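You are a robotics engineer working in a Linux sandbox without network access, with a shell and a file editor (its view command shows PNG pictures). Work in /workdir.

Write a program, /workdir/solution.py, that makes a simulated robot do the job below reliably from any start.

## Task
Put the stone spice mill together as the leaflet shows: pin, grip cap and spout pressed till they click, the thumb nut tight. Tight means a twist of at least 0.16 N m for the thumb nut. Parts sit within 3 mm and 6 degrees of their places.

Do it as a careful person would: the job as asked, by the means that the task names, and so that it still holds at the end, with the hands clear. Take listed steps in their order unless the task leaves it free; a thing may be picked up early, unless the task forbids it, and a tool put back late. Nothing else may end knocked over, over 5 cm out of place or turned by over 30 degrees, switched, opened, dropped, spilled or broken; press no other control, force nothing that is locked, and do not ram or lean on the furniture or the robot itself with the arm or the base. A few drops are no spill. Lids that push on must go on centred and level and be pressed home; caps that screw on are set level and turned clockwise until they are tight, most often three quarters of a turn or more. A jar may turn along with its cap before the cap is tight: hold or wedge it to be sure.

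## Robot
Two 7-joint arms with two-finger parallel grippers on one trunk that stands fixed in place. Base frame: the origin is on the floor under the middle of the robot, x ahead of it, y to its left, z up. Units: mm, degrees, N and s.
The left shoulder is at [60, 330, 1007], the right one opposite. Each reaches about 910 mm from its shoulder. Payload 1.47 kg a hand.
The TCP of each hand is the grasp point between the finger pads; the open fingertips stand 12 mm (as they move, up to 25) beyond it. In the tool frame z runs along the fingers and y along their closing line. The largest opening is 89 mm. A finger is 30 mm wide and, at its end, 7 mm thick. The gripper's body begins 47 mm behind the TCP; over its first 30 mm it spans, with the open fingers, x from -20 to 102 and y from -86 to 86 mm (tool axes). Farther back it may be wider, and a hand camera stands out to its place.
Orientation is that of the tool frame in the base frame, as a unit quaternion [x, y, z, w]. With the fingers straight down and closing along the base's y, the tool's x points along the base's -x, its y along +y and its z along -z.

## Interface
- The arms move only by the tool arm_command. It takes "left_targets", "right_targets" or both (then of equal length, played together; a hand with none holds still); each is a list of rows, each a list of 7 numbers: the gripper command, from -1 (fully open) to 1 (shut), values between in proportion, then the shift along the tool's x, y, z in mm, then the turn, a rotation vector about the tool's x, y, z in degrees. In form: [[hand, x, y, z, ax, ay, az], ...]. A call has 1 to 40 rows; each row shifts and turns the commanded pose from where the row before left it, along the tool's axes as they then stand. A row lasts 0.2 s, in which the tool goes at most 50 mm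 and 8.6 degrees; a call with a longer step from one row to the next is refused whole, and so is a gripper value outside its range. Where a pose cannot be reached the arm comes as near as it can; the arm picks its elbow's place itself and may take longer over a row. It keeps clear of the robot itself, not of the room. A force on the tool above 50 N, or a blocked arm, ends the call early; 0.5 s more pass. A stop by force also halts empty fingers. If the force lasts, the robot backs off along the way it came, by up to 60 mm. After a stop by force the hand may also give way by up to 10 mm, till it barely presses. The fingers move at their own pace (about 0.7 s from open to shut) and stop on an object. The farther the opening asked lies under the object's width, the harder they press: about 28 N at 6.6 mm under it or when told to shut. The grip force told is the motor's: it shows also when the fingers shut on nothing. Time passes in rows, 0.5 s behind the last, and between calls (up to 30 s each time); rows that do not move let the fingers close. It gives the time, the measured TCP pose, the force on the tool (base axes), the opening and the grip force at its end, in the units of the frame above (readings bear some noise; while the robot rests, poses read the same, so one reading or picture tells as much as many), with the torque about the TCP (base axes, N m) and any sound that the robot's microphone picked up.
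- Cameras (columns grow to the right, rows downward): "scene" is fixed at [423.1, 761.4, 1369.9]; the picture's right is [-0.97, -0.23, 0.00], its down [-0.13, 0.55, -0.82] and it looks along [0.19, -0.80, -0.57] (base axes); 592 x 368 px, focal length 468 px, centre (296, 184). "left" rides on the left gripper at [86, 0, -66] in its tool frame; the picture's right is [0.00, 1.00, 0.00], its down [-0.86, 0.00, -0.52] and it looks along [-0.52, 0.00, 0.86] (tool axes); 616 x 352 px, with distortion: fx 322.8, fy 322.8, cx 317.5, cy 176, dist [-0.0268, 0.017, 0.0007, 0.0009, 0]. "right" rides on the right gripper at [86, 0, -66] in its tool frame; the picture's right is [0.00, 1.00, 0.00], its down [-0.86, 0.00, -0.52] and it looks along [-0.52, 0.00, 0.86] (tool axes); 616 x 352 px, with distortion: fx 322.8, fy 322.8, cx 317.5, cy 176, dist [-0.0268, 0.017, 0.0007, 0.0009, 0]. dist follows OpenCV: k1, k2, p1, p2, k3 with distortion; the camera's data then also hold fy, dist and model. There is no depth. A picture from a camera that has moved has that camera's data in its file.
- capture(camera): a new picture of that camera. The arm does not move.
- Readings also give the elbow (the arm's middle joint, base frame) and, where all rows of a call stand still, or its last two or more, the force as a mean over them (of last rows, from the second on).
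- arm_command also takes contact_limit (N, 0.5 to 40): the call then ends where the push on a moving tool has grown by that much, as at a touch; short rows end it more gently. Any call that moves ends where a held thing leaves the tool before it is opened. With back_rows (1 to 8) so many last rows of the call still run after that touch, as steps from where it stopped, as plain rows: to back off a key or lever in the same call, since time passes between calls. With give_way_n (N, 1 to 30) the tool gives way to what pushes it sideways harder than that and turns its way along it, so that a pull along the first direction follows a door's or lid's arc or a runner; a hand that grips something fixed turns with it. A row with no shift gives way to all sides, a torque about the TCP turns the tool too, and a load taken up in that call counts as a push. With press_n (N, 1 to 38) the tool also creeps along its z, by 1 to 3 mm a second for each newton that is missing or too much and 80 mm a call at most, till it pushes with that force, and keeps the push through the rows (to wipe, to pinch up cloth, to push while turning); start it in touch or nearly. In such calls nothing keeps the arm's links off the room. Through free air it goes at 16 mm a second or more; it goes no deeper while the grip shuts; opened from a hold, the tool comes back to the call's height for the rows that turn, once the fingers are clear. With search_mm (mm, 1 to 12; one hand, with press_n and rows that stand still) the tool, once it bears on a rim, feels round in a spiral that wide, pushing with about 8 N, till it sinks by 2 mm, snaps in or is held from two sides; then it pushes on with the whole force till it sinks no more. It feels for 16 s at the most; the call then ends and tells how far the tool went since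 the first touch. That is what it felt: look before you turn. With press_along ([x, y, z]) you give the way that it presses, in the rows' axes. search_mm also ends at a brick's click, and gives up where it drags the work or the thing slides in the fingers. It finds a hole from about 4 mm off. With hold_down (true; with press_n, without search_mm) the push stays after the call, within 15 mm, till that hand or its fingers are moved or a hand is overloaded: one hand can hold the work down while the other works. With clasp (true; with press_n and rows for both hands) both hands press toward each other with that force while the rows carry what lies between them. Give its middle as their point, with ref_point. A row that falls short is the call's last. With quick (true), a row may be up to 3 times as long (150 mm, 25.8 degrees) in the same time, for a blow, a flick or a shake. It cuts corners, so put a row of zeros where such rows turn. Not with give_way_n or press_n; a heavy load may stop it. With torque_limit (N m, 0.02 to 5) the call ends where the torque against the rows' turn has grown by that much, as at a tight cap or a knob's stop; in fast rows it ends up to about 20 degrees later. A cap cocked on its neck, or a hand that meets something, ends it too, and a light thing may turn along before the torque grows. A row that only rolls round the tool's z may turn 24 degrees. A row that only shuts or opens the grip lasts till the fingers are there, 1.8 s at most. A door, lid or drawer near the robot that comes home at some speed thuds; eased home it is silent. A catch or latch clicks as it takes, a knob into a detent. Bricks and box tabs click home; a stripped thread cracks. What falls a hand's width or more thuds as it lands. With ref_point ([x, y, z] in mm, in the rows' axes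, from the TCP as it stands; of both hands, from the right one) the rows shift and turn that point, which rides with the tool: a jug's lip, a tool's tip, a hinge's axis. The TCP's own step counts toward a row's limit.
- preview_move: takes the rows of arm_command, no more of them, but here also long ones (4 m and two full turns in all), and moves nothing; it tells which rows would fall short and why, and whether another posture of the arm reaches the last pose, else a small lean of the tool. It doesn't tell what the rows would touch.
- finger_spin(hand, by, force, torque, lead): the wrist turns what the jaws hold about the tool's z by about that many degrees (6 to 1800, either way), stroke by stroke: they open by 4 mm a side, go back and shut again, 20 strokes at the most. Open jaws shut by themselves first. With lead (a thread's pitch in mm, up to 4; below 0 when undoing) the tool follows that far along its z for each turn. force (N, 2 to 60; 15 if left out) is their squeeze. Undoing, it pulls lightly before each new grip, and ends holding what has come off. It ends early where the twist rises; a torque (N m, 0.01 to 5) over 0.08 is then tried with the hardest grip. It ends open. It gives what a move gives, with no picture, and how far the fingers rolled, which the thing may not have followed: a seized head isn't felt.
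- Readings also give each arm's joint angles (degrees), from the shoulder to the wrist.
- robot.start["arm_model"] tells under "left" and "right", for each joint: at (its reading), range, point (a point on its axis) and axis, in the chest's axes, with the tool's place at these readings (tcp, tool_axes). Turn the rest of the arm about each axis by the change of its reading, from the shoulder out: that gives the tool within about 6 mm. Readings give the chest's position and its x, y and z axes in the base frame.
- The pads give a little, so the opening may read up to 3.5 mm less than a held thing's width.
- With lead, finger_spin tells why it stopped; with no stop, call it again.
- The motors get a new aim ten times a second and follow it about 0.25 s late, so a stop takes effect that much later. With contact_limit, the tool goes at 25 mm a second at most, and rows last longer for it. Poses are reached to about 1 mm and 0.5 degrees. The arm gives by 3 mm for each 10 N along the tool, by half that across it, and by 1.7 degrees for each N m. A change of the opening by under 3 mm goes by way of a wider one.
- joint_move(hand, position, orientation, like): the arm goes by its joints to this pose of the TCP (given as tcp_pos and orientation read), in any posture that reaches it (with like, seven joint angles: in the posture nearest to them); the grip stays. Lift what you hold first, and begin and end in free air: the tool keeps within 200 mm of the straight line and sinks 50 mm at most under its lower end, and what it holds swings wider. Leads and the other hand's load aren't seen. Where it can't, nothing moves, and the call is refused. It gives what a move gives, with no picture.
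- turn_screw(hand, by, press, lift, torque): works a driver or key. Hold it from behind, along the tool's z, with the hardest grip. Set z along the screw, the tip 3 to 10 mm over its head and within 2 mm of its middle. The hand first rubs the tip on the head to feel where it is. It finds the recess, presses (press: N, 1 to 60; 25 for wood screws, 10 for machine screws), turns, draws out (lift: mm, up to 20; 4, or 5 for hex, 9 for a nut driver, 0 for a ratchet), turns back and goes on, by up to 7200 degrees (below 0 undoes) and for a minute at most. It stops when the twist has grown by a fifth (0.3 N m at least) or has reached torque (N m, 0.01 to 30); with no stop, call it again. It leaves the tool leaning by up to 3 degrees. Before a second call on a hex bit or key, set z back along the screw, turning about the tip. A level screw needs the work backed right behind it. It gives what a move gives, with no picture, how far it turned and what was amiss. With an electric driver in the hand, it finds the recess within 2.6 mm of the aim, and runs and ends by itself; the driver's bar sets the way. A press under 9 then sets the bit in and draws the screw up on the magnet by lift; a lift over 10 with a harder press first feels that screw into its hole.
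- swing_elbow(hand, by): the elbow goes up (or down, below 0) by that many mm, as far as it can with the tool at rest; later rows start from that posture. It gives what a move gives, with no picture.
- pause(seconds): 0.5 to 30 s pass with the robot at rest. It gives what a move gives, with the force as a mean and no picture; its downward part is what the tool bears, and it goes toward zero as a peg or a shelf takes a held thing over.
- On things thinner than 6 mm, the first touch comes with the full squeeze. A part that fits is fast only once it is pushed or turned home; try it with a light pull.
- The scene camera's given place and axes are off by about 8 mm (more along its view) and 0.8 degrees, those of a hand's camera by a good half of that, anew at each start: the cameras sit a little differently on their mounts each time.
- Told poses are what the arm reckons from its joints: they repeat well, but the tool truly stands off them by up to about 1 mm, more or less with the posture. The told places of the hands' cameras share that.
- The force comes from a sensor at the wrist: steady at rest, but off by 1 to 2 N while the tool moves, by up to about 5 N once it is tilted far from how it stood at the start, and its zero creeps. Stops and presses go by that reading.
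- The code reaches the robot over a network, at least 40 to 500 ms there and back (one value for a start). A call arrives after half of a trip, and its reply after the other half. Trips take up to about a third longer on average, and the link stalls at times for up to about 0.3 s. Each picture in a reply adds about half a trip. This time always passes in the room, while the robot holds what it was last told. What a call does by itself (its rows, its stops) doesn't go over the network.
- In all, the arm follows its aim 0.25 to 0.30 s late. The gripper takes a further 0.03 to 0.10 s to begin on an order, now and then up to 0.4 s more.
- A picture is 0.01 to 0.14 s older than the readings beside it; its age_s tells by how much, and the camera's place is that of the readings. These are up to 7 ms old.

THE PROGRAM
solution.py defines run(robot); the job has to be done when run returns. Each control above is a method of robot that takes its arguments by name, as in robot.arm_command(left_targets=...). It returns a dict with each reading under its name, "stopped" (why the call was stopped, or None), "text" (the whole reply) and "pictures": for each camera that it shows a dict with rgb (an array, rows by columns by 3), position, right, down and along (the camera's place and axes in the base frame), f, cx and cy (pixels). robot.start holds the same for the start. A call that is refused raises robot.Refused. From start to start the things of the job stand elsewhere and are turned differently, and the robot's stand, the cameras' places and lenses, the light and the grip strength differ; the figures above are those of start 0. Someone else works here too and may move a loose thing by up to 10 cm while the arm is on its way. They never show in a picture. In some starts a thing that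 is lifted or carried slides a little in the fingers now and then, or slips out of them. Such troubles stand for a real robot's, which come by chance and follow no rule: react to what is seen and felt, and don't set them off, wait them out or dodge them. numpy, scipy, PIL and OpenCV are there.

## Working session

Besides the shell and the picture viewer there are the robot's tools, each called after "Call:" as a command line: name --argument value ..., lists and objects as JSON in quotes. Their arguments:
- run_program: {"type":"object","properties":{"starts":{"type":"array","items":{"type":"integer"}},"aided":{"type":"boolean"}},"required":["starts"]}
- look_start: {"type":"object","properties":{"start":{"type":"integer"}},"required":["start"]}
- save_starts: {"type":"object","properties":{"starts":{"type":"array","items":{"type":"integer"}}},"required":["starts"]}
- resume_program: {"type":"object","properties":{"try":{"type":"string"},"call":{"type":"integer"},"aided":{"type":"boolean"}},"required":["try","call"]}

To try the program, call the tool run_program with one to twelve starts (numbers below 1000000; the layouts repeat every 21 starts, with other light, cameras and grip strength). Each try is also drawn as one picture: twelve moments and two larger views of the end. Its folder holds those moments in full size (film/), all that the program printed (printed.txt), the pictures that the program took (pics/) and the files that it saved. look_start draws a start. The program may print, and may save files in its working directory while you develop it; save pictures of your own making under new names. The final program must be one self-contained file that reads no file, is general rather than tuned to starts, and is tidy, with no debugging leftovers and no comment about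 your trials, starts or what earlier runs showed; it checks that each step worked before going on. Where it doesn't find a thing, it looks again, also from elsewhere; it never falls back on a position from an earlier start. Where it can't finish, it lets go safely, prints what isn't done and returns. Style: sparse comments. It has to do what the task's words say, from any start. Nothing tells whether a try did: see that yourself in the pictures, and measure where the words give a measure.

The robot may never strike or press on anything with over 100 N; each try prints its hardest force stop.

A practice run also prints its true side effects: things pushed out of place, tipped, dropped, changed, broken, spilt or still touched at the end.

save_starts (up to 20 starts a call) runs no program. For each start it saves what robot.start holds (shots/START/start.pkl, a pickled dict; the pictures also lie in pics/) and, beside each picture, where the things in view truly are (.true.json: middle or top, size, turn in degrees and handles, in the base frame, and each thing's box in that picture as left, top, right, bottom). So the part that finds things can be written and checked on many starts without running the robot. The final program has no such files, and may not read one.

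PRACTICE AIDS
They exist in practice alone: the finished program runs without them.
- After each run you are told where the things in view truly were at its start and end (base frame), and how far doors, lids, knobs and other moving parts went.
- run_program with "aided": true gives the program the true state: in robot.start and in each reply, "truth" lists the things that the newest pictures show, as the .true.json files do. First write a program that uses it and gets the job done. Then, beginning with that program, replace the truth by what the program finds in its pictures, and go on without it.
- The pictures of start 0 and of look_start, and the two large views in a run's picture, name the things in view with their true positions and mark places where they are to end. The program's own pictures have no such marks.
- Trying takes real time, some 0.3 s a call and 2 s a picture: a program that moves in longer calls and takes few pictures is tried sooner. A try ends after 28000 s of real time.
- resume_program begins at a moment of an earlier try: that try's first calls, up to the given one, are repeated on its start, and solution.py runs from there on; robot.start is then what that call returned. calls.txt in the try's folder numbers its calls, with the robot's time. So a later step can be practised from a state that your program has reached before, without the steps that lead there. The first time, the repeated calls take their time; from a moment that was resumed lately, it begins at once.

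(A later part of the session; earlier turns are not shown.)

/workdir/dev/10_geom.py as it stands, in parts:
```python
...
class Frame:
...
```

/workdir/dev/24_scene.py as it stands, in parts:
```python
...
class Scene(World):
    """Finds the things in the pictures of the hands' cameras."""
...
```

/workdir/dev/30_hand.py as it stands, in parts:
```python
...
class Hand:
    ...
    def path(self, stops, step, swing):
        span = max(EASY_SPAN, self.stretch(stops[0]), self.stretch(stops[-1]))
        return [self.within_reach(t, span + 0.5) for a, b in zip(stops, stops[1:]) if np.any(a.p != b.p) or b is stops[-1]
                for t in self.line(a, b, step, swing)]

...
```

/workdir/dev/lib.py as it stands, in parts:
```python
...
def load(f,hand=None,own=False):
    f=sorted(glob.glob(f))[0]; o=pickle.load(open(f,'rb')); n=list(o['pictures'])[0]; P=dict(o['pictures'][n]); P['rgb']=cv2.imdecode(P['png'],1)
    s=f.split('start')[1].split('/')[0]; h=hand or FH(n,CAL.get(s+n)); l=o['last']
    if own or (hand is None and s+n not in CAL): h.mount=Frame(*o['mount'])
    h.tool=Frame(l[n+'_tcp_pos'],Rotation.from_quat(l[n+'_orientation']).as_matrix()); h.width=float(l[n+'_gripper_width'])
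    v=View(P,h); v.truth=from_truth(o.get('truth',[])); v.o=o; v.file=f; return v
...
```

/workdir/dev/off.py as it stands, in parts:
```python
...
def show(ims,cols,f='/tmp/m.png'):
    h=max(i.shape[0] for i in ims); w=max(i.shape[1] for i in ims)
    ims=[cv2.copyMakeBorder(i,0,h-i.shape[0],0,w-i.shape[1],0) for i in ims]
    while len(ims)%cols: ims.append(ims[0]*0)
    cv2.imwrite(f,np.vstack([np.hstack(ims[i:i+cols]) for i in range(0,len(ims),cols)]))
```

Call:
run_program --starts '[0,5,9,19]' --aided true

```text
start 0: the program ran to its end; ended at 804 s after 270 calls; force stops 0; side effects: none; picture: runs/012_start0/film.png
truly, at the start (base frame, mm): spice mill base middle [702.0, 44.0, 782.0], turned -90.0 degrees; top millstone middle [710.0, 286.0, 778.0], turned -61.0 degrees; brass spacer middle [597.0, 203.0, 738.0], turned -29.0 degrees; drive bar middle [597.0, 285.0, 740.0], turned -95.0 degrees; steel washer middle [720.0, -215.0, 745.0], turned -90.0 degrees; leather washer middle [655.0, -215.0, 745.0], turned -90.0 degrees; mill grip middle [557.0, 272.0, 757.0], turned -90.0 degrees; flour cup middle [866.0, -224.0, 748.0], turned 73.0 degrees; flour sieve middle [691.0, -140.0, 740.0], turned -67.0 degrees; pivot pin middle [790.0, -215.0, 773.0], turned 180.0 degrees; thumb nut middle [559.0, -160.0, 739.0], turned -78.0 degrees; grip cap middle [579.0, -41.0, 739.0], turned -124.0 degrees; flour spout middle [574.0, -238.0, 739.0], turned 33.0 degrees; kulfi stick middle [556.0, 464.0, 798.0], turned -90.0 degrees; parts rest middle [715.0, -215.0, 743.0], turned 180.0 degrees; kulfi stick middle [556.0, 500.0, 798.0], turned -90.0 degrees
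truly, at the end (base frame, mm): spice mill base middle [702.0, 44.0, 782.0], turned -91.0 degrees; top millstone middle [704.0, 79.0, 882.0], turned -96.0 degrees; drive bar middle [671.0, 259.0, 740.0], turned -91.0 degrees; steel washer middle [720.0, -215.0, 745.0], turned -90.0 degrees; leather washer middle [655.0, -215.0, 745.0], turned -90.0 degrees; mill grip middle [557.0, 272.0, 757.0], turned -90.0 degrees; flour cup middle [866.0, -224.0, 748.0], turned 73.0 degrees; flour sieve middle [691.0, -140.0, 740.0], turned -67.0 degrees; pivot pin middle [702.0, 79.0, 850.0], turned -165.0 degrees; thumb nut middle [559.0, -160.0, 739.0], turned -78.0 degrees; grip cap middle [579.0, -41.0, 739.0], turned -124.0 degrees; flour spout middle [574.0, -238.0, 739.0], turned 33.0 degrees; stick holder middle [554.0, 575.0, 744.0], turned -90.0 degrees
drive bar: the drive bar slipped out of the fingers
drive bar: the drive bar does not go on
drive bar: the drive bar does not go on
drive bar: the drive bar does not go on
drive bar: the drive bar does not go on
drive bar: the drive bar does not go on
drive bar: the drive bar does not go on
drive bar: the drive bar does not go on
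Stopped: the drive bar could not be fitted.
Not done: drive bar, steel washer, thumb nut, leather washer, mill grip, grip cap, flour cup, flour sieve, flour spout.

start 5: the program ran to its end; ended at 1322 s after 390 calls; force stops 0; side effects: none; picture: runs/012_start5/film.png
truly, at the start (base frame, mm): spice mill base middle [714.0, 62.0, 782.0], turned -89.0 degrees; top millstone middle [757.0, 280.0, 778.0], turned -77.0 degrees; brass spacer middle [551.0, 249.0, 738.0], turned -170.0 degrees; drive bar middle [553.0, 137.0, 740.0], turned -45.0 degrees; steel washer middle [743.0, -217.0, 745.0], turned -89.0 degrees; leather washer middle [678.0, -219.0, 745.0], turned -89.0 degrees; mill grip middle [606.0, 291.0, 757.0], turned 33.0 degrees; flour cup middle [786.0, -128.0, 748.0], turned -123.0 degrees; flour sieve middle [680.0, -121.0, 740.0], turned 53.0 degrees; pivot pin middle [813.0, -215.0, 773.0], turned -179.0 degrees; thumb nut middle [544.0, 1.0, 739.0], turned -26.0 degrees; grip cap middle [537.0, 304.0, 739.0], turned -24.0 degrees; flour spout middle [547.0, -75.0, 739.0], turned -12.0 degrees; kulfi stick middle [556.0, 464.0, 798.0], turned -90.0 degrees; kulfi stick middle [556.0, 500.0, 798.0], turned -90.0 degrees; parts rest middle [738.0, -217.0, 743.0], turned -179.0 degrees
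truly, at the end (base frame, mm): spice mill base middle [714.0, 62.0, 782.0], turned -89.0 degrees; top millstone middle [712.0, 97.0, 882.0], turned -89.0 degrees; drive bar middle [713.0, 97.0, 860.0], turned -89.0 degrees; steel washer middle [713.0, 98.0, 872.0], turned 65.0 degrees; leather washer middle [669.0, 96.0, 862.0], turned -141.0 degrees; mill grip middle [668.0, 95.0, 892.0], turned 11.0 degrees; flour cup middle [716.0, -22.0, 766.0], turned -59.0 degrees; flour sieve middle [680.0, -121.0, 740.0], turned 53.0 degrees; thumb nut middle [713.0, 97.0, 884.0], turned 23.0 degrees; grip cap middle [668.0, 96.0, 931.0], turned -40.0 degrees; flour spout middle [547.0, -75.0, 739.0], turned -12.0 degrees; green mould lid middle [665.0, 475.0, 739.0], turned 180.0 degrees
flour cup: the flour cup slipped out of the fingers
flour cup: the flour cup is not in sight
flour cup: the flour cup is not in sight
flour cup: the flour cup is not in sight
flour cup: the flour cup is not in sight
flour cup: the flour cup is not in sight
flour cup: the flour cup is not in sight
flour cup: the flour cup is not in sight
Stopped: the flour cup could not be fitted.
Not done: flour cup, flour sieve, flour spout.

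start 9: the program ran to its end; ended at 775 s after 286 calls; force stops 0; side effects: none; picture: runs/012_start9/film.png
truly, at the start (base frame, mm): spice mill base middle [685.0, 59.0, 782.0], turned -90.0 degrees; top millstone middle [721.0, 295.0, 778.0], turned -67.0 degrees; brass spacer middle [567.0, 210.0, 738.0], turned 11.0 degrees; drive bar middle [607.0, 311.0, 740.0], turned -72.0 degrees; steel washer middle [720.0, -230.0, 745.0], turned -93.0 degrees; leather washer middle [655.0, -226.0, 745.0], turned -93.0 degrees; mill grip middle [534.0, 163.0, 757.0], turned 97.0 degrees; flour cup middle [869.0, -211.0, 748.0], turned -72.0 degrees; flour sieve middle [728.0, -129.0, 740.0], turned -70.0 degrees; pivot pin middle [790.0, -233.0, 773.0], turned 177.0 degrees; thumb nut middle [543.0, -30.0, 739.0], turned -108.0 degrees; grip cap middle [554.0, 293.0, 739.0], turned 10.0 degrees; flour spout middle [552.0, -160.0, 739.0], turned 100.0 degrees; kulfi stick middle [556.0, 464.0, 798.0], turned -90.0 degrees; kulfi stick middle [556.0, 500.0, 798.0], turned -90.0 degrees
truly, at the end (base frame, mm): spice mill base middle [685.0, 59.0, 782.0], turned -90.0 degrees; top millstone middle [686.0, 96.0, 882.0], turned -96.0 degrees; drive bar middle [669.0, 273.0, 740.0], turned -89.0 degrees; steel washer middle [720.0, -230.0, 745.0], turned -93.0 degrees; leather washer middle [655.0, -226.0, 745.0], turned -93.0 degrees; mill grip middle [534.0, 163.0, 757.0], turned 97.0 degrees; flour cup middle [869.0, -211.0, 748.0], turned -72.0 degrees; flour sieve middle [728.0, -129.0, 740.0], turned -70.0 degrees; pivot pin middle [685.0, 94.0, 850.0], turned -167.0 degrees; thumb nut middle [543.0, -30.0, 739.0], turned -108.0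 degrees; grip cap middle [554.0, 293.0, 739.0], turned 10.0 degrees; flour spout middle [552.0, -160.0, 739.0], turned 100.0 degrees; kulfi stick middle [556.0, 464.0, 798.0], turned -90.0 degrees; kulfi stick middle [556.0, 500.0, 798.0], turned -90.0 degrees; kulfi stick middle [556.0, 536.0, 798.0], turned -90.0 degrees; kulfi stick middle [556.0, 572.0, 798.0], turned -90.0 degrees
drive bar: the drive bar does not go on
drive bar: the drive bar does not go on
drive bar: the drive bar does not go on
drive bar: the drive bar does not go on
drive bar: the drive bar does not go on
drive bar: the drive bar does not go on
drive bar: the drive bar does not go on
drive bar: the drive bar does not go on
Stopped: the drive bar could not be fitted.
Not done: drive bar, steel washer, thumb nut, leather washer, mill grip, grip cap, flour cup, flour sieve, flour spout.

start 19: the program ran to its end; ended at 964 s after 361 calls; force stops 0; side effects: chakki sieve is still touched; picture: runs/012_start19/film.png
truly, at the start (base frame, mm): spice mill base middle [691.0, -7.0, 782.0], turned -92.0 degrees; top millstone middle [756.0, 236.0, 778.0], turned -77.0 degrees; brass spacer middle [566.0, 192.0, 738.0], turned -61.0 degrees; drive bar middle [594.0, 298.0, 740.0], turned 69.0 degrees; steel washer middle [698.0, -278.0, 745.0], turned -97.0 degrees; leather washer middle [633.0, -270.0, 745.0], turned -97.0 degrees; mill grip middle [632.0, 238.0, 757.0], turned 74.0 degrees; flour cup middle [785.0, -199.0, 748.0], turned -75.0 degrees; flour sieve middle [539.0, 18.0, 740.0], turned 175.0 degrees; pivot pin middle [767.0, -287.0, 773.0], turned 173.0 degrees; thumb nut middle [887.0, -272.0, 739.0], turned -72.0 degrees; grip cap middle [511.0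, 312.0, 739.0], turned -164.0 degrees; flour spout middle [546.0, -186.0, 739.0], turned -53.0 degrees; kulfi stick middle [556.0, 414.0, 798.0], turned -90.0 degrees; kulfi stick middle [556.0, 450.0, 798.0], turned -90.0 degrees; kulfi stick middle [556.0, 486.0, 798.0], turned -90.0 degrees
truly, at the end (base frame, mm): spice mill base middle [692.0, -7.0, 782.0], turned -92.0 degrees; top millstone middle [691.0, 29.0, 882.0], turned -93.0 degrees; drive bar middle [692.0, 28.0, 860.0], turned 87.0 degrees; steel washer middle [692.0, 28.0, 872.0], turned -128.0 degrees; leather washer middle [647.0, 32.0, 862.0], turned -133.0 degrees; mill grip middle [647.0, 32.0, 892.0], turned 56.0 degrees; flour cup middle [690.0, -91.0, 766.0], turned -17.0 degrees; flour sieve middle [346.0, -400.0, 1007.0], turned 131.0 degrees; thumb nut middle [693.0, 28.0, 884.0], turned -161.0 degrees; grip cap middle [647.0, 32.0, 931.0], turned 162.0 degrees; flour spout middle [546.0, -186.0, 739.0], turned -53.0 degrees; kulfi stick middle [556.0, 414.0, 798.0], turned -90.0 degrees; stick holder middle [554.0, 525.0, 744.0], turned -90.0 degrees; green mould lid middle [665.0, 425.0, 739.0], turned 180.0 degrees; orange mould lid middle [665.0, 505.0, 739.0], turned 180.0 degrees
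drive bar: the drive bar does not go on
drive bar: the drive bar does not go on
drive bar: the drive bar does not go on
drive bar: the drive bar does not go on
flour sieve: the mill is not in sight
flour sieve: the right hand fell short
flour sieve: the right hand fell short
flour sieve: the right hand fell short
flour sieve: the right hand fell short
flour sieve: the right hand fell short
flour sieve: the right hand fell short
flour sieve: the right hand fell short
Stopped: the flour sieve could not be fitted.
Not done: flour sieve, flour spout.
```

```bash
cd /workdir/runs; cut -c1-170 012_start9/log.txt | grep -v " find " | head -60
```

```text
46s #22 p9 survey 730.0 {'base': 0.2, 'stone': 0.5, 'rest': 0.8, 'cup': 0.3, 'sieve': 0.9, 'spout': 1.0, 'bar': 0.5, 'grip': 0.7, 'cap': 0.3, 'nut': 0.1, 'spacer': 0.5, '
46s #22 p9 plan pin 3.1 (('right', 0, 21, 0), 7) None
77s #24 p10  pick pin [ 2.1 -0.4  0. ] 0.0 0.51 true[-1.7  1.  -0. ]
83s #26 p10  shut 9.6 [0.4 1.1 0.4] [ 0.  -0.4  0.2]
90s #29 p11  held pin [ 0.  -0.   2.8] 0.02 true[-2.5 -0.1 -0.4]
90s #29 p11  mill [ 0.8 -0.1 -1.2] -0.3 0.68
95s #30 p11  down pin [1.1 0.2 1.5] [-0.1 -0.8 -0.4] True
98s #32 p12  mill [-0.  -0.3 -0.2] -0.0 0.67
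98s #32 p12  placed pin [ 0.  -0.   0.2] 0.4 true[-0.6  0.5  1.3]
98s #32 p12 plan spacer 5.8 (('left', 0, 21, 0), -47) None
109s #35 p13  pick spacer [ 1.2 -0.2  0. ] 0.0 0.77 true[-0.8  0.5 -0. ]
114s #37 p13  shut 18.2 [-0.5 -0.9  0.5] [0.2 0.3 0.8]
120s #40 p14  held spacer [-0.   0.   0.6] 0.3 true[-0.8  0.3  0.5]
120s #40 p14  mill [-0.7  0.1  1.4] 0.1 0.74
126s #41 p14  down spacer [-0.1 -0.4 -0.2] [-0.8  0.8  3. ] False
129s #43 p15  mill [-0.2  0.2  0.2] -0.0 0.75
129s #43 p15  placed spacer [-0.  -0.  -1.4] 0.71 true[-0.7  0.1 -0.4]
129s #43 p15 plan stone 1.8 (('left', 0, 14, 0), -65) None
134s #45 p16  pick stone [0.8 0.1 0. ] 8.7 0.58 true[-1.1  0.3 -0. ] yaw-5.6
142s #47 p16  shut 8.0 [ 0.4  0.1 -0.7] [1.2 0.7 0.6]
148s #50 p17  held stone [-0.   0.1 -3.8] 0.18 true[-1.5  0.3 -1.3] yaw-6.5 tilt1
148s #50 p17  mill [ 0.3 -0.1 -0.1] 0.1 0.67
155s #51 p17  down stone [-0.1  0.2 -0.1] [ 0.3 -0.1 -4.4] False
155s #52 p18  mill [-0.3 -0.2 -0. ] 0.1 0.66
155s #52 p18  centre [-0.17 -1.15  0.  ] -0.4 0.46 [-1.7 -0.2 -0.2]
157s #54 p19  mill [ 0.3 -0.2 -0. ] -0.1 0.66
157s #54 p19  centre [ 1.85 -1.31  0.  ] -1.1 0.47 [-0.9 -2.1 -0.5]
160s #56 p20  mill [-0.4  0.3 -0.2] -0.1 0.65
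160s #56 p20  centre [-0.34 -0.31  0.  ] -2.0 0.4 [ 0.3  0.  -0.2]
164s #58 p21  mill [ 0.6 -0.2  0.5] 0.1 0.74
164s #58 p21  placed stone [-0.  -0.   1.7] 0.54 true[ 0.2  2.3 -0.7] yaw-6.6
164s #58 p21 plan bar 6.1 (('left', 1, 7, 270), 21) None
171s #60 p22  pick bar [0.6 0.  0. ] -0.1 0.72 true[-0.2  0.3 -0. ] yaw-0.4
175s #62 p22  shut 60.2 [-0.7  0.7  0.2] [0.  0.  0.4]
181s #65 p23  held bar [-0.   0.  -0.5] 0.75 true[0.2 0.7 0.1] yaw-0.6
181s #65 p23  mill [-0.2  0.1 -0.3] -0.1 0.7
181s #65 p23  on stone [1.2 2.  0. ] -0.2 0.26 [ -2.3   0.9 104.2]
186s #66 p23  down bar [ 0.5  0.8 23. ] [-0.1  0.1  0.7] False
189s #67 p23  felt [-0.7  0.7  9.8] [ 0.2 -0.4  1.4] False
194s #68 p23  felt [-0.4  0.3  9.7] [-1.1  0.5  4.2] False
197s #71 p24  held bar [-0.  -0.  -0.5] 0.79 true[0.4 0.4 0.3] yaw-0.6
197s #71 p24  mill [-0.2 -0.  -0.1] -0.0 0.69
197s #71 p24  on stone [1.2 2.1 0. ] 3.7 0.25 [ -2.5   0.9 104.2]
202s #72 p24  down bar [0.1 0.  9.5] [-0.2  0.2  1.1] False
206s #73 p24  felt [0.2 0.2 9.5] [-1.3  0.3  3.7] False
210s #74 p24  felt [0.2 0.2 9.5] [-1.1  0.3  3.7] False
214s #77 p25  held bar [-0.  -0.  -0.3] 0.78 true[-0.   0.1  0.3] yaw-0.5
214s #77 p25  mill [-0.1  0.3 -0.2] 0.0 0.69
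214s #77 p25  on stone [1.3 2.  0. ] -1.8 0.26 [ -2.4   1.  104.2]
218s #78 p25  down bar [ 0.1  0.1 10. ] [-0.3  0.   1. ] False
223s #79 p25  felt [ 0.4 -0.2  9.9] [-2.1 -0.1  3.6] False
227s #80 p25  felt [ 0.3 -0.1  9.9] [-1.8  0.1  4.1] False
229s #81 p25 TROUBLE bar the drive bar does not go on
236s #84 p26  held bar [-0.1  0.  -0.6] 0.68 true[0.3 0.3 0.5] yaw0.2
241s #86 p26 plan bar 8.9 (('left', 1, 7, 270), 6) None
243s #88 p27  pick bar [2.  0.6 0. ] 0.1 0.79 true[-0.8  0.6 -0. ] yaw0.1
247s #90 p27  shut 60.2 [-0.1 -0.5 -0.4] [-0.3  0.3  0.7]
253s #93 p28  held bar [ 0.  -0.  -1.1] 0.77 true[ 0.7  0.9 -0.1] yaw-0.3
253s #93 p28  mill [ 0.  -0.4  0.1] -0.0 0.7
253s #93 p28  on stone [1.3 2.1 0. ] 3.7 0.24 [ -2.4   1.  104.2]
```

```bash
cd /workdir/runs; cut -c1-150 012_start5/log.txt | grep -v " find \| mill \[" | sed -n '2,200p' | awk '!/stroke /||NR%4==0' | head -110
```

```text
48s #22 p9 plan pin 4.0 (('right', 0, 28, 0), 6) None
80s #24 p10  pick pin [1.3 0.  0. ] 0.0 0.55 true[-0.1 -0.   0.9]
86s #26 p10  shut 9.7 [0.4 1.2 0.1] [ 0.5 -0.5  0.1]
94s #29 p11  held pin [ 0.  -0.  -2.4] 0.11 true[-0.8 -0.4  1.3]
96s #31 p12  held pin [0.  0.  0.3] 0.2 true[-0.7 -0.2  2.7]
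100s #32 p12  down pin [ 0.9  1.1 17.9] [ 0.2 -1.2 -0.2] False
103s #33 p12  felt [ 0.1  0.3 -2.6] [ 1.2 -0.5  0.2] True
106s #35 p13  placed pin [-0.   0.  -2.6] 0.48 true[ 0.3 -0.4  0.7]
106s #35 p13 plan spacer 5.4 (('left', 0, 21, 0), -6) None
117s #38 p14  pick spacer [ 0.2 -0.5  0. ] 0.0 0.66 true[-1.   0.3  0.9]
122s #40 p14  shut 18.4 [ 0.6 -1.5  0.8] [0.4 0.5 0.1]
128s #43 p15  held spacer [-0.  -0.   0.7] 0.27 true[-1.3 -0.3  0.9]
135s #44 p15  down spacer [ 0.1 -1.  -0.6] [0.8 1.4 0.2] False
138s #46 p16  placed spacer [-0.  -0.1 -2.6] 0.72 true[-0.  -0.5  0.3]
138s #46 p16 plan stone 2.0 (('left', 0, 14, 0), -72) None
144s #48 p17  pick stone [-0.4 -0.3  0. ] -1.2 0.49 true[-0.3 -0.4  0.9] yaw1.6
151s #50 p17  shut 8.0 [ 0.6 -1.1  0.2] [1.  0.1 0.1]
157s #53 p18  held stone [-0.1  0.  -2.9] 0.21 true[-0.6 -0.  -0. ] yaw1.5 tilt1
164s #54 p18  down stone [-0.3 -1.3 -0.8] [ 0.5  0.3 -5.4] False
164s #55 p19  centre [ 1.48 -1.76  0.  ] 0.2 0.46 [-1.9 -0.1  0.5]
167s #57 p20  centre [ 2.26 -0.78 -0.  ] 1.1 0.44 [-0.5 -1.8 -0.9]
170s #59 p21  centre [-1.95  1.53  0.  ] 0.7 0.44 [1.1 2.2 0. ]
173s #61 p22  centre [ 0.28  0.18 -0.  ] 0.7 0.44 [ 0.1  0.  -0.4]
177s #63 p23  placed stone [ 0.1 -0.1 -0.9] 0.55 true[-0.2  0.4 -0.4] yaw1.6
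177s #63 p23 plan bar 8.1 (('left', 1, 7, 270), 66) None
185s #65 p24  pick bar [-0.1 -0.5  0. ] 0.2 0.73 true[-0.3 -0.2  0.9] yaw0.4
189s #67 p24  shut 60.0 [-0.4  0.1  0.4] [ 0.2  0.1 -0.4]
196s #70 p25  held bar [-0.   0.  -0.5] 0.74 true[0.9 0.3 0.5] yaw-0.3
196s #70 p25  on stone [ 0.4 -0.7  0. ] 0.9 0.23 [  1.    0.6 104.3]
201s #71 p25  down bar [ 0.2 -0.3 22.2] [-0.4  0.5  0. ] False
206s #72 p25  felt [-0.3  0.4  6.8] [-1.1 -0.2 -0.6] False
210s #73 p25  felt [-0.4  0.2  0.7] [-3.5  0.7  3.3] False
213s #75 p26  placed bar [-0.  -0.   1.3] 0.65 true[-1.1 -0.3  0.2] yaw0.8
213s #75 p26 plan steel 13.2 (('right', 0, 42, 0), -70) None
225s #78 p27  pick steel [-0.6  0.3  0. ] 0.0 0.6 true[ 0.5 -0.4  0.9]
230s #80 p27  shut 24.3 [-1.   1.9 -0.5] [0.5 1.  0.9]
239s #83 p28  held steel [ 0.   0.1 -7.8] 0.31 true[0.1 0.3 0.4] tilt1
241s #85 p29  held steel [ 0.  -0.   5.2] 0.25 true[0.  0.2 8.5] tilt1
243s #87 p30  held steel [-0.   0.   0.3] 0.28 true[ 0.1 -0.1  2. ] tilt1
248s #88 p30  down steel [-0.3  1.   1.4] [ 1.3 -1.3  0.5] False
251s #90 p31  placed steel [0.2 0.  1.5] 0.7 true[ 0.3 -0.9  0.2]
251s #90 p31 plan nut 1.0 (('left', 0, 14, 0), 4) None
266s #95 p32  pick nut [-0.3 -0.1  0. ] 0.0 0.58 true[ 0.3 -0.8  0.9]
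271s #97 p32  shut 27.9 [-0.2 -0.2  0.3] [0.3 0.6 0.1]
278s #100 p33  held nut [-0.  -0.   0.3] 0.51 true[ 0.  -0.4  1.3] tilt1
282s #101 p33  down nut [ 0.4 -0.1  2.9] [-0.6  0.6 -0.8] False
288s #102 p33  felt [-0.9  0.1 -0.4] [ 1.3  0.  -0.3] False
291s #104 p34  placed nut [-0.  -0.   0.7] 0.49 true[-0.  -0.4  0.1]
291s #104 p34 strokes left 6 50 -50
318s #112 p35  stroke 300 False 27.2 [ 2.2 -1.3  0.2] [-0.13 -0.08  0.03]
329s #115 p35  tighten False 23.6 27.9 [ 0.2 -0.2 -0.1] [-0.04  0.01  0.01]
335s #116 p35  tighten False 23.6 27.9 [0.2 0.3 0. ] [-0.06  0.02  0.02]
341s #117 p35  tighten False 23.6 27.9 [-2.1  1.8  0.4] [-0.07  0.01  0.02]
371s #125 p35  stroke 706 False 27.2 [ 2.7 -2.2  0.1] [-0.07  0.01 -0.01]
400s #133 p35  stroke 1105 False 27.6 [ 0.1 -1.   3.5] [-0.06  0.08  0.02]
431s #141 p35  stroke 1506 False 27.6 [ 3.6 -2.2  1.3] [-0.05 -0.06  0.02]
462s #149 p35  stroke 1907 False 27.9 [ 3.9 -1.9  1. ] [-0.04 -0.13  0.01]
490s #157 p35  stroke 2208 True 27.2 [-0.2  0.4 -0.1] [ 0.02  0.02 -0.01]
498s #158 p35  tighten False 23.9 27.2 [ 0.5 -0.1 -0.3] [0.   0.02 0.02]
506s #159 p35  tighten False 23.7 27.2 [ 0.1 -0.3 -0.3] [0.   0.01 0.03]
512s #160 p35  tighten False 23.6 27.2 [ 0.4 -0.1  0.1] [-0.01  0.01  0.02]
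517s #162 p35  stroke 2222 True 27.2 [ 0.2 -0.2  0.2] [-0.03  0.04 -0.01]
526s #163 p35  tighten False 23.9 27.2 [ 0.2 -0.1 -0.1] [0.   0.03 0.02]
533s #164 p35  tighten False 23.8 27.2 [ 0.2  0.1 -0.1] [-0.03  0.03  0.02]
542s #165 p35  tighten False 23.5 27.2 [-0.9  1.9 -0.2] [0.06 0.06 0.02]
546s #167 p35  stroke 2223 True 27.6 [-0.9  0.9  0. ] [ 0.01  0.03 -0.02]
555s #168 p35  tighten False 23.9 27.6 [-0.3  0.2 -0.2] [0.   0.01 0.02]
556s #169 p35  tighten True 1.2 27.6 [-0.4  0.2 -0.2] [ 0.01  0.01 -0.02]
564s #170 p35  tighten False 23.9 27.6 [-1.9  1.6  0. ] [0.03 0.01 0.04]
569s #172 p35  stroke 2224 True 27.9 [-1.   0.4  0. ] [ 0.03  0.07 -0.03]
577s #173 p35  tighten False 23.8 27.9 [ 0.  -0.3 -0.2] [0.   0.02 0.02]
585s #174 p35  tighten False 23.4 27.9 [-1.8  1.5  0. ] [0.01 0.03 0.03]
592s #175 p35  tighten True 12.3 27.9 [0.2 0.8 0. ] [ 0.01  0.05 -0.01]
594s #177 p36  placed nut [ 0.  -0.   0.8] 0.58 true[-0.8 -0.9  0.7]
594s #177 p36 plan leather 8.4 (('right', 0, 28, 0), 50) None
605s #180 p37  pick leather [-0.4  0.4  0. ] 0.0 0.62 true[-0.7 -1.2  0.9]
610s #182 p37  shut 25.3 [1.1 1.9 1.7] [ 0.7 -0.5  0. ]
618s #185 p38  held leather [-0.   0.   3.6] 0.44 true[-2.6 -0.7  1. ]
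620s #187 p39  held leather [-0.  0. -0.] 0.43 true[-1.9 -0.3 -2. ]
620s #187 p39  on stone [-0.4 -0.6  0. ] 1.0 0.28 [  0.8  -0.3 104.3]
626s #188 p39  down leather [ 1.6 -0.5  0.1] [ 0.9 -0.2  0.4] False
630s #190 p40  placed leather [ 0.  -0.  -4.1] 0.54 true[ 0.2 -0.7 -0.3]
630s #190 p40 plan grip 1.0 (('left', 0, 14, 0), 4) None
640s #193 p41  pick grip [-0.9 -0.2  0. ] 0.0 0.64 true[-0.3 -0.3  0.9]
646s #195 p41  shut 21.3 [-1.3 -0.6 -1. ] [ 0.4 -0.1 -0.4]
653s #198 p42  held grip [ 0.  -0.   0.1] 0.4 true[-0.2 -0.4  1.3]
653s #198 p42  on stone [-1.  0.  0.] -0.1 0.55 [  0.2  -0.9 104.3]
660s #199 p42  down grip [-0.4 -0.6 -1.2] [-0.6  0.7  4.1] False
664s #201 p43  placed grip [-0.  -0.1 -3.4] 0.39 true[ 0.2 -1.5 -0.4]
664s #201 p43 plan cap 1.7 (('left', 0, 21, 0), 3) None
671s #204 p44  pick cap [-0.8 -0.6  0. ] 0.0 0.72 true[-0.6  0.3  0.9]
676s #206 p44  shut 21.7 [0.7 0.1 0.1] [ 0.5  0.  -0.4]
683s #209 p45  held cap [0.  0.  0.4] 0.81 true[-0.5 -0.6  1.1]
683s #209 p45  on stone [-0.2 -0.   0. ] -2.3 0.53 [  0.3  -1.1 104.3]
688s #210 p45  down cap [-0.1 -1.6  0.4] [ 1.5 -0.4  1.3] False
690s #211 p45  pressed 12 [ 0.5 -2.  -0.7] [-2.6  0.6 10.6] True
692s #213 p46  placed cap [-0.  -0.  -3.2] 0.17 true[ 0.1 -1.9 -0.1]
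692s #213 p46 plan cup 1.9 (('right', 0, 21, 0), -1) None
703s #216 p47  pick cup [-0.2  0.4  0. ] 0.0 0.66 true[-0.5 -1.   0.9]
709s #218 p47  shut 50.7 [0.2 0.3 0.1] [ 0.6 -0.2  2.1]
714s #221 p48  held cup [  0.   -0.1 -19.8] 0.62 true[  0.3  -1.5 -20.1]
716s #223 p49  held cup [-0.  0. -0.] 0.7 true[-0.1 -0.6  0.6]
720s #224 p49 TROUBLE cup the flour cup slipped out of the fingers
798s #247 p59 TROUBLE cup the flour cup is not in sight
882s #270 p69 TROUBLE cup the flour cup is not in sight
965s #293 p79 TROUBLE cup the flour cup is not in sight
1049s #318 p89 TROUBLE cup the flour cup is not in sight
1134s #342 p99 TROUBLE cup the flour cup is not in sight
1214s #365 p109 TROUBLE cup the flour cup is not in sight
1309s #388 p119 TROUBLE cup the flour cup is not in sight
```

```bash
cd /workdir/runs; stat -c '%y %n' ../solution.py 012_start*/p000.pkl 012_start*/film.png | cut -c12-19,36-; grep -h "heard" 012_start*/trace.txt | sed 's/.*heard/heard/' | cut -c1-30 | sort | uniq -c; grep -A14 "stroke 2208" 012_start5/trace.txt | grep -v '^##' | cut -c1-190; grep -B3 "stroke 2208" 012_start5/trace.txt | cut -c1-290;  grep "stroke\|tighten\|nut" 012_start19/log.txt | tail -12 | cut -c1-150
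```

```text
22:05:39 ../solution.py
22:09:23 012_start0/p000.pkl
22:09:23 012_start19/p000.pkl
22:09:22 012_start5/p000.pkl
22:09:20 012_start9/p000.pkl
00:00:00 012_start0/film.png
00:00:00 012_start19/film.png
00:00:00 012_start5/film.png
00:00:00 012_start9/film.png
      4 heard: snap', 'stopped in row 
      2 heard: snap']
      1 heard: thud', 'stopped in row 
#158 498.3 l n26 {'torque_limit': 0.22} p[713.8  97.8 912.4] hd26 ln6 miss0.3 F[ 0.5 -0.1 -0.3] T[0.   0.02 0.02] w27.2 g27.6 q[15, 47, 10, 58, -12, 71, 51] []
#159 505.9 l n26 {'torque_limit': 0.22} p[713.8  97.6 912.4] hd2 ln6 miss0.6 F[ 0.1 -0.3 -0.3] T[0.   0.01 0.03] w27.2 g27.1 q[12, 46, 15, 62, -14, 68, 28] []
#160 512.3 l n26 {'torque_limit': 0.22} p[713.8  97.4 912.4] hd-22 ln6 miss0.6 F[ 0.4 -0.1  0.1] T[-0.01  0.01  0.02] w27.2 g26.6 q[8, 46, 20, 63, -15, 68, 5] []
#161 515.0 l n8 {'quick': True} p[713.2  96.5 912.3] hd51 ln6 miss1.2 F[-0.2 -0.1  0. ] T[ 0.01 -0.04  0.01] w35.5 g0.0 q[20, 50, 4, 52, -9, 76, 75] []
#162 517.2 l n16 {'torque_limit': 0.15} p[713.1  97.4 912.6] hd36 ln6 miss86.8 F[ 0.2 -0.2  0.2] T[-0.03  0.04 -0.01] w27.2 g15.0 q[18, 48, 6, 57, -10, 72, 61] ['stopped in row 6 (left hand)
#163 525.5 l n26 {'torque_limit': 0.22} p[713.   97.5 912.6] hd13 ln6 miss0.5 F[ 0.2 -0.1 -0.1] T[0.   0.03 0.02] w27.2 g27.3 q[14, 46, 11, 62, -12, 69, 38] []
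#164 532.7 l n26 {'torque_limit': 0.22} p[713.   97.7 912.6] hd-11 ln6 miss0.4 F[ 0.2  0.1 -0.1] T[-0.03  0.03  0.02] w27.2 g26.9 q[11, 45, 16, 63, -13, 67, 15] []
#165 541.5 l n26 {'torque_limit': 0.22} p[713.2  97.7 912.6] hd-35 ln6 miss0.9 F[-0.9  1.9 -0.2] T[0.06 0.06 0.02] w27.2 g27.3 q[7, 46, 20, 63, -14, 67, -9] []
##  stroke 2207 False 27.9 [-0.2 -0.4  2.3] [-0.05  0.09  0.01]
#156 488.1 l n10 {'quick': True} p[713.7  97.5 912.2] hd51 ln6 miss0.7 F[ 0.  -0.3  0. ] T[ 0.04 -0.01  0.  ] w36.5 g0.0 q[18, 50, 6, 52, -10, 76, 75] []
#157 490.0 l n16 {'torque_limit': 0.15} p[713.8  97.8 912.3] hd49 ln6 miss99.3 F[-0.2  0.4 -0.1] T[ 0.02  0.02 -0.01] w27.2 g13.9 q[18, 50, 6, 52, -10, 76, 74] ['stopped in row 5 (left hand): the torque grew by the amount asked; the commanded pose is now the measured one']
##  stroke 2208 True 27.2 [-0.2  0.4 -0.1] [ 0.02  0.02 -0.01]
710s #261 p56  stroke 1482 False 28.1 [ 0.8 -3.7 -0.4] [-0.13  0.05 -0.02]
718s #263 p56  stroke 1587 False 27.4 [ 1.1 -2.9 -0.4] [-0.19  0.05 -0.03]
726s #265 p56  stroke 1692 False 28.1 [ 4.9 -3.9 -0.4] [-0.18 -0.06 -0.04]
733s #267 p56  stroke 1797 False 27.4 [ 3.6 -1.5 -0.8] [-0.03 -0.13 -0.02]
740s #269 p56  stroke 1903 False 28.1 [-2.5  0.3  0.3] [-0.02  0.06  0.01]
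748s #271 p56  stroke 2008 False 27.4 [ 0.  -2.1 -0.4] [-0.03 -0.03 -0.04]
755s #273 p56  stroke 2113 False 28.1 [ 2.5 -5.1 -0.7] [-0.17 -0.04 -0.02]
761s #275 p56  stroke 2132 True 27.4 [ 0.5 -0.1  0.8] [ 0.09  0.06 -0.01]
770s #276 p56  tighten False 23.8 27.4 [-0.2 -3.1 -0.3] [-0.01  0.14  0.03]
778s #277 p56  tighten False 23.8 27.4 [ 0.2 -3.  -0.5] [-0.04  0.13  0.03]
783s #278 p56  tighten True 10.0 27.4 [ 0.1 -1.4 -0.4] [ 0.    0.08 -0.04]
785s #280 p57  placed nut [-0. -0.  1.] 0.52 true[-0.4  0.8  1.9]
```

```bash
cd /workdir/dev; export OMP_NUM_THREADS=1; cat >> lib.py <<'E'
def pic(run,s,k):
    """A saved picture of a job run, with the world as the program knew it."""
    f=glob.glob(f'/workdir/runs/{run:03d}_start{s}/p{k:03d}.pkl')[0]; v=load(f,own=True); o=v.o; v.hand.table_tint=o['tint']
    th,c,z,car=o['world']; W=Scene(z); W.corners=c; W.things={n:Frame(*x) for n,x in th.items()}; W.carriers=dict(car)
    v.held=o['held'] and (o['held'][0],v.tool@Frame(*o['held'][1:])); return v,W
E
cat > t15.py <<'E'
from lib import *
ims=[]
for s,k in ((9,16),(9,18),(9,21),(9,23),(5,17),(5,25)):
    v,W=pic(12,s,k); t=v.truth['stone']
    ims.append(cv2.resize((255*(v.rgb[...,::-1]/255)**.8).astype(np.uint8),None,fx=1.5,fy=1.5,interpolation=cv2.INTER_CUBIC))
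show(ims,2)
E
python3 t15.py
```

```text
(no output)
```

View /tmp/m.png

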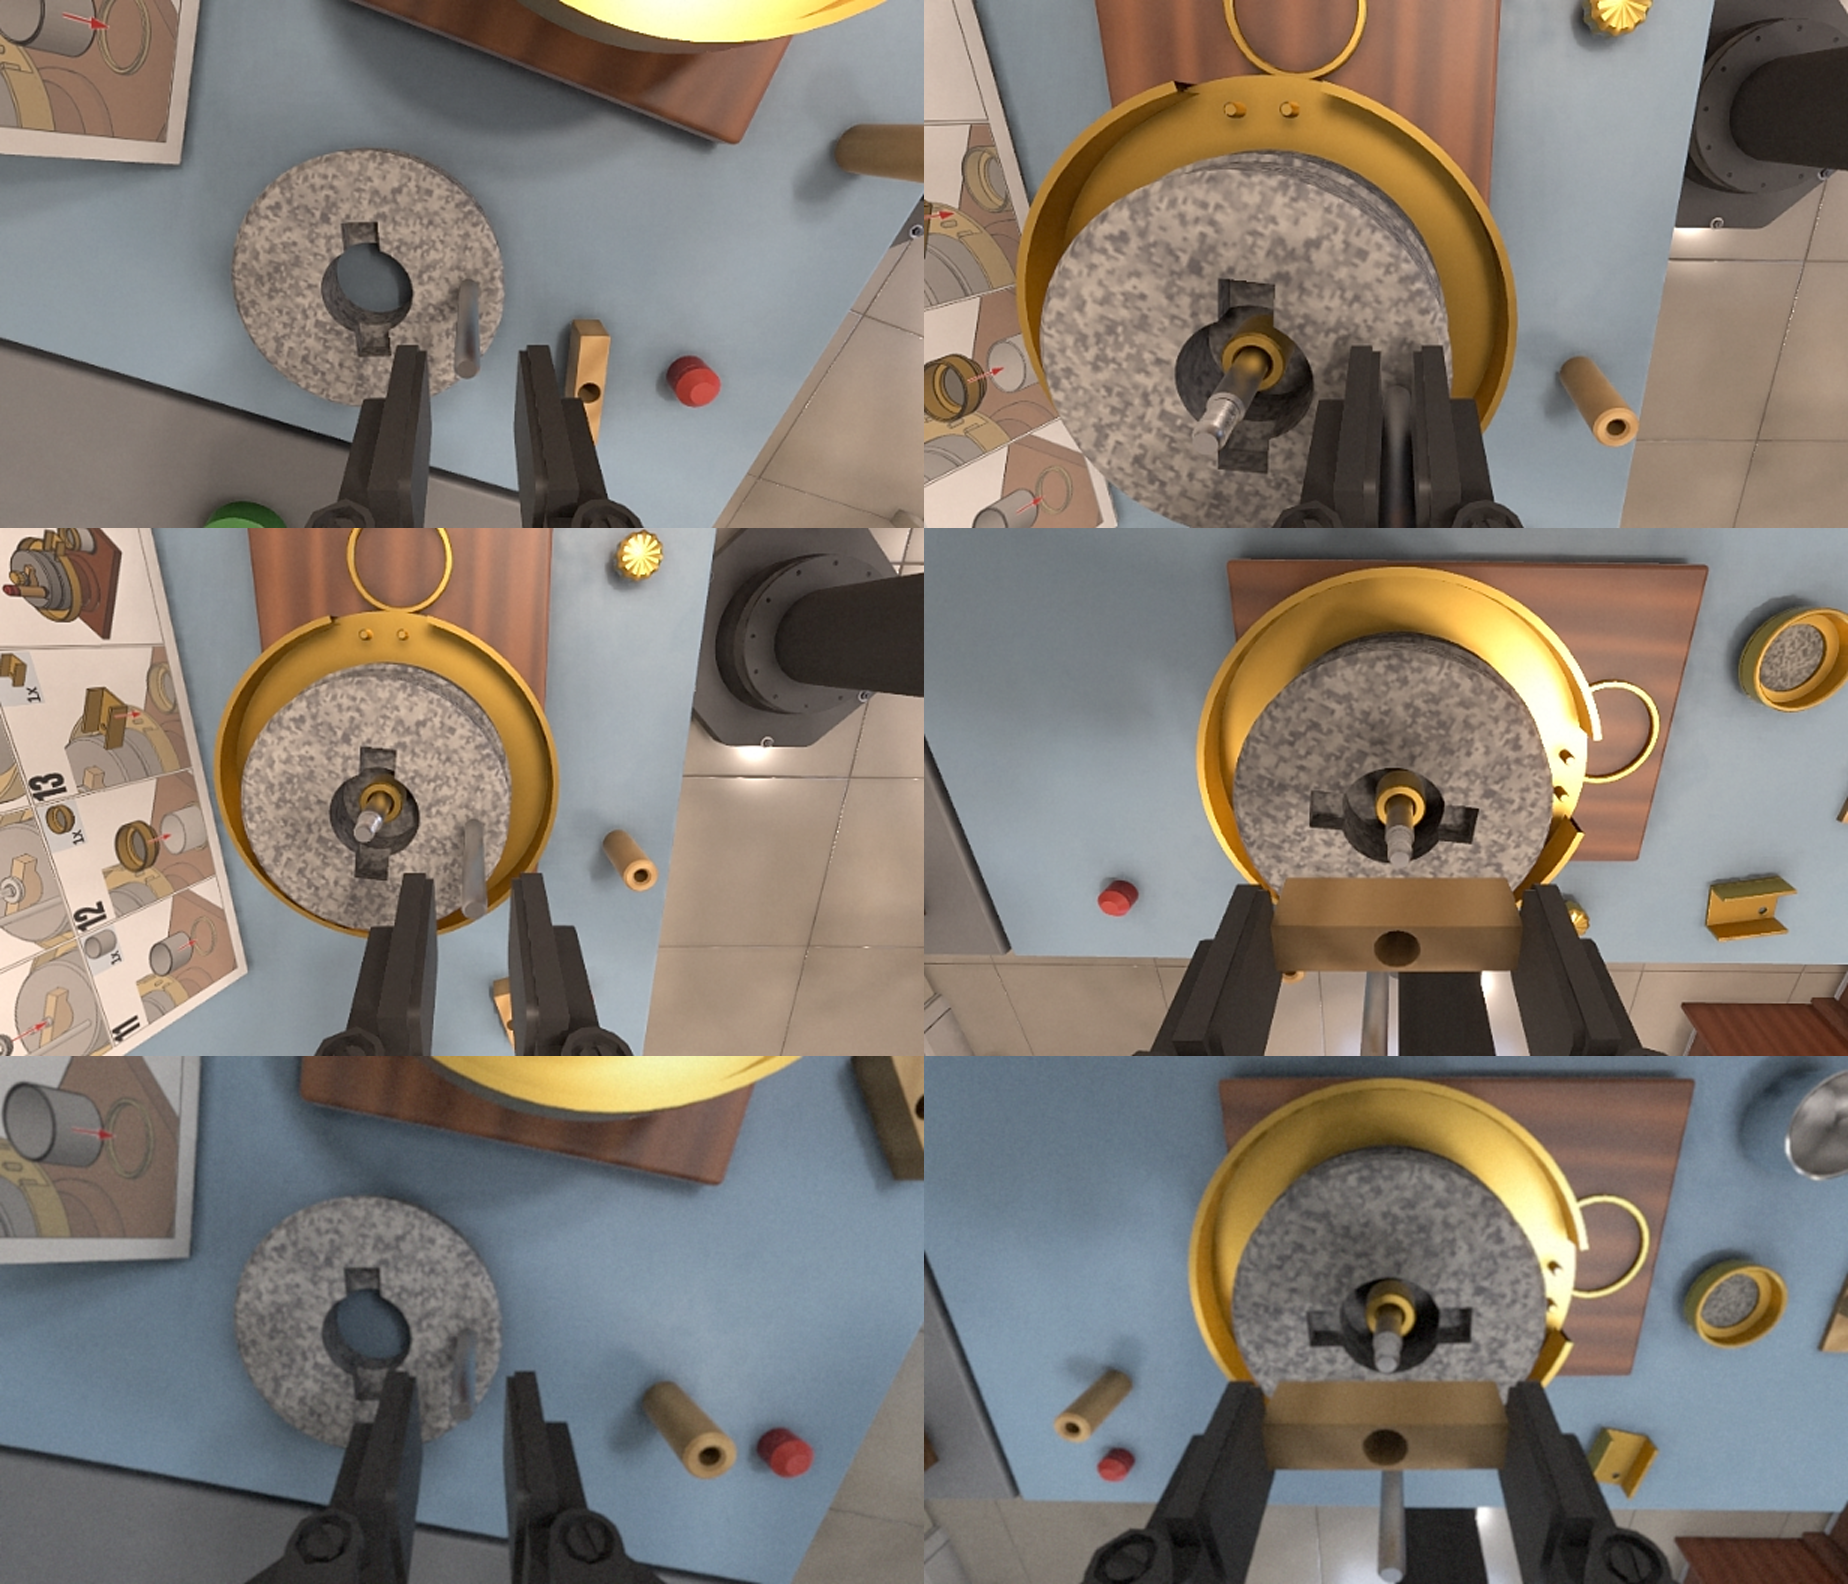

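```bash
cd /workdir/runs; for s in 5 9; do for f in $(ls 012_start$s/p*.pkl | awk 'NR%12==1'; ls 012_start$s/p*.pkl | tail -1); do python3 -c "
import pickle,os,time,sys
f='$f'; o=pickle.load(open(f,'rb')); print(f[-8:-4], time.strftime('%H:%M:%S',time.gmtime(os.path.getmtime(f))), round(o['last']['time_s']), end=' | ')"; done; echo; done; ls -la --time-style=full-iso 012_start5 | grep -v pkl | cut -c24-; head -5 012_start5/calls.txt; sed -n 158,162p 012_start5/calls.txt | cut -c1-200
```

```text
p000 22:09:22 8 | p012 22:11:27 96 | p024 22:12:57 185 | p036 22:23:40 594 | p048 22:26:05 714 | p060 22:28:05 808 | p072 22:30:08 907 | p084 22:32:17 1007 | p096 22:34:26 1107 | p108 22:36:26 1207 | p119 22:38:31 1309 | 
p000 22:09:20 8 | p012 22:11:26 98 | p024 22:13:08 197 | p036 22:17:12 388 | p048 22:20:28 552 | p060 22:24:41 744 | p061 22:25:13 765 | 

nt    4096 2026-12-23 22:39:21.561603622 +0000 .
nt    4096 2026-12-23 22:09:15.241527435 +0000 ..
nt    8824 1970-01-01 00:00:00.000000000 +0000 calls.txt
nt    4096 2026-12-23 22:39:21.361603614 +0000 film
nt 1419312 1970-01-01 00:00:00.000000000 +0000 film.png
nt   14760 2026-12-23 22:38:38.084449862 +0000 log.txt
nt   12288 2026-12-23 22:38:31.504830206 +0000 pics
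nt     430 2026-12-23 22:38:45.373602096 +0000 printed.txt
nt   80188 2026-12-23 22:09:14.860881777 +0000 solution.py
nt   54567 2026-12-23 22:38:45.373602096 +0000 trace.txt
1 7.5 s arm_command
2 7.8 s capture
3 10.6 s arm_command
4 10.9 s capture
5 13.5 s arm_command
158 498.3 s arm_command
159 505.9 s arm_command
160 512.3 s arm_command
161 515.0 s arm_command
162 517.2 s arm_command
```

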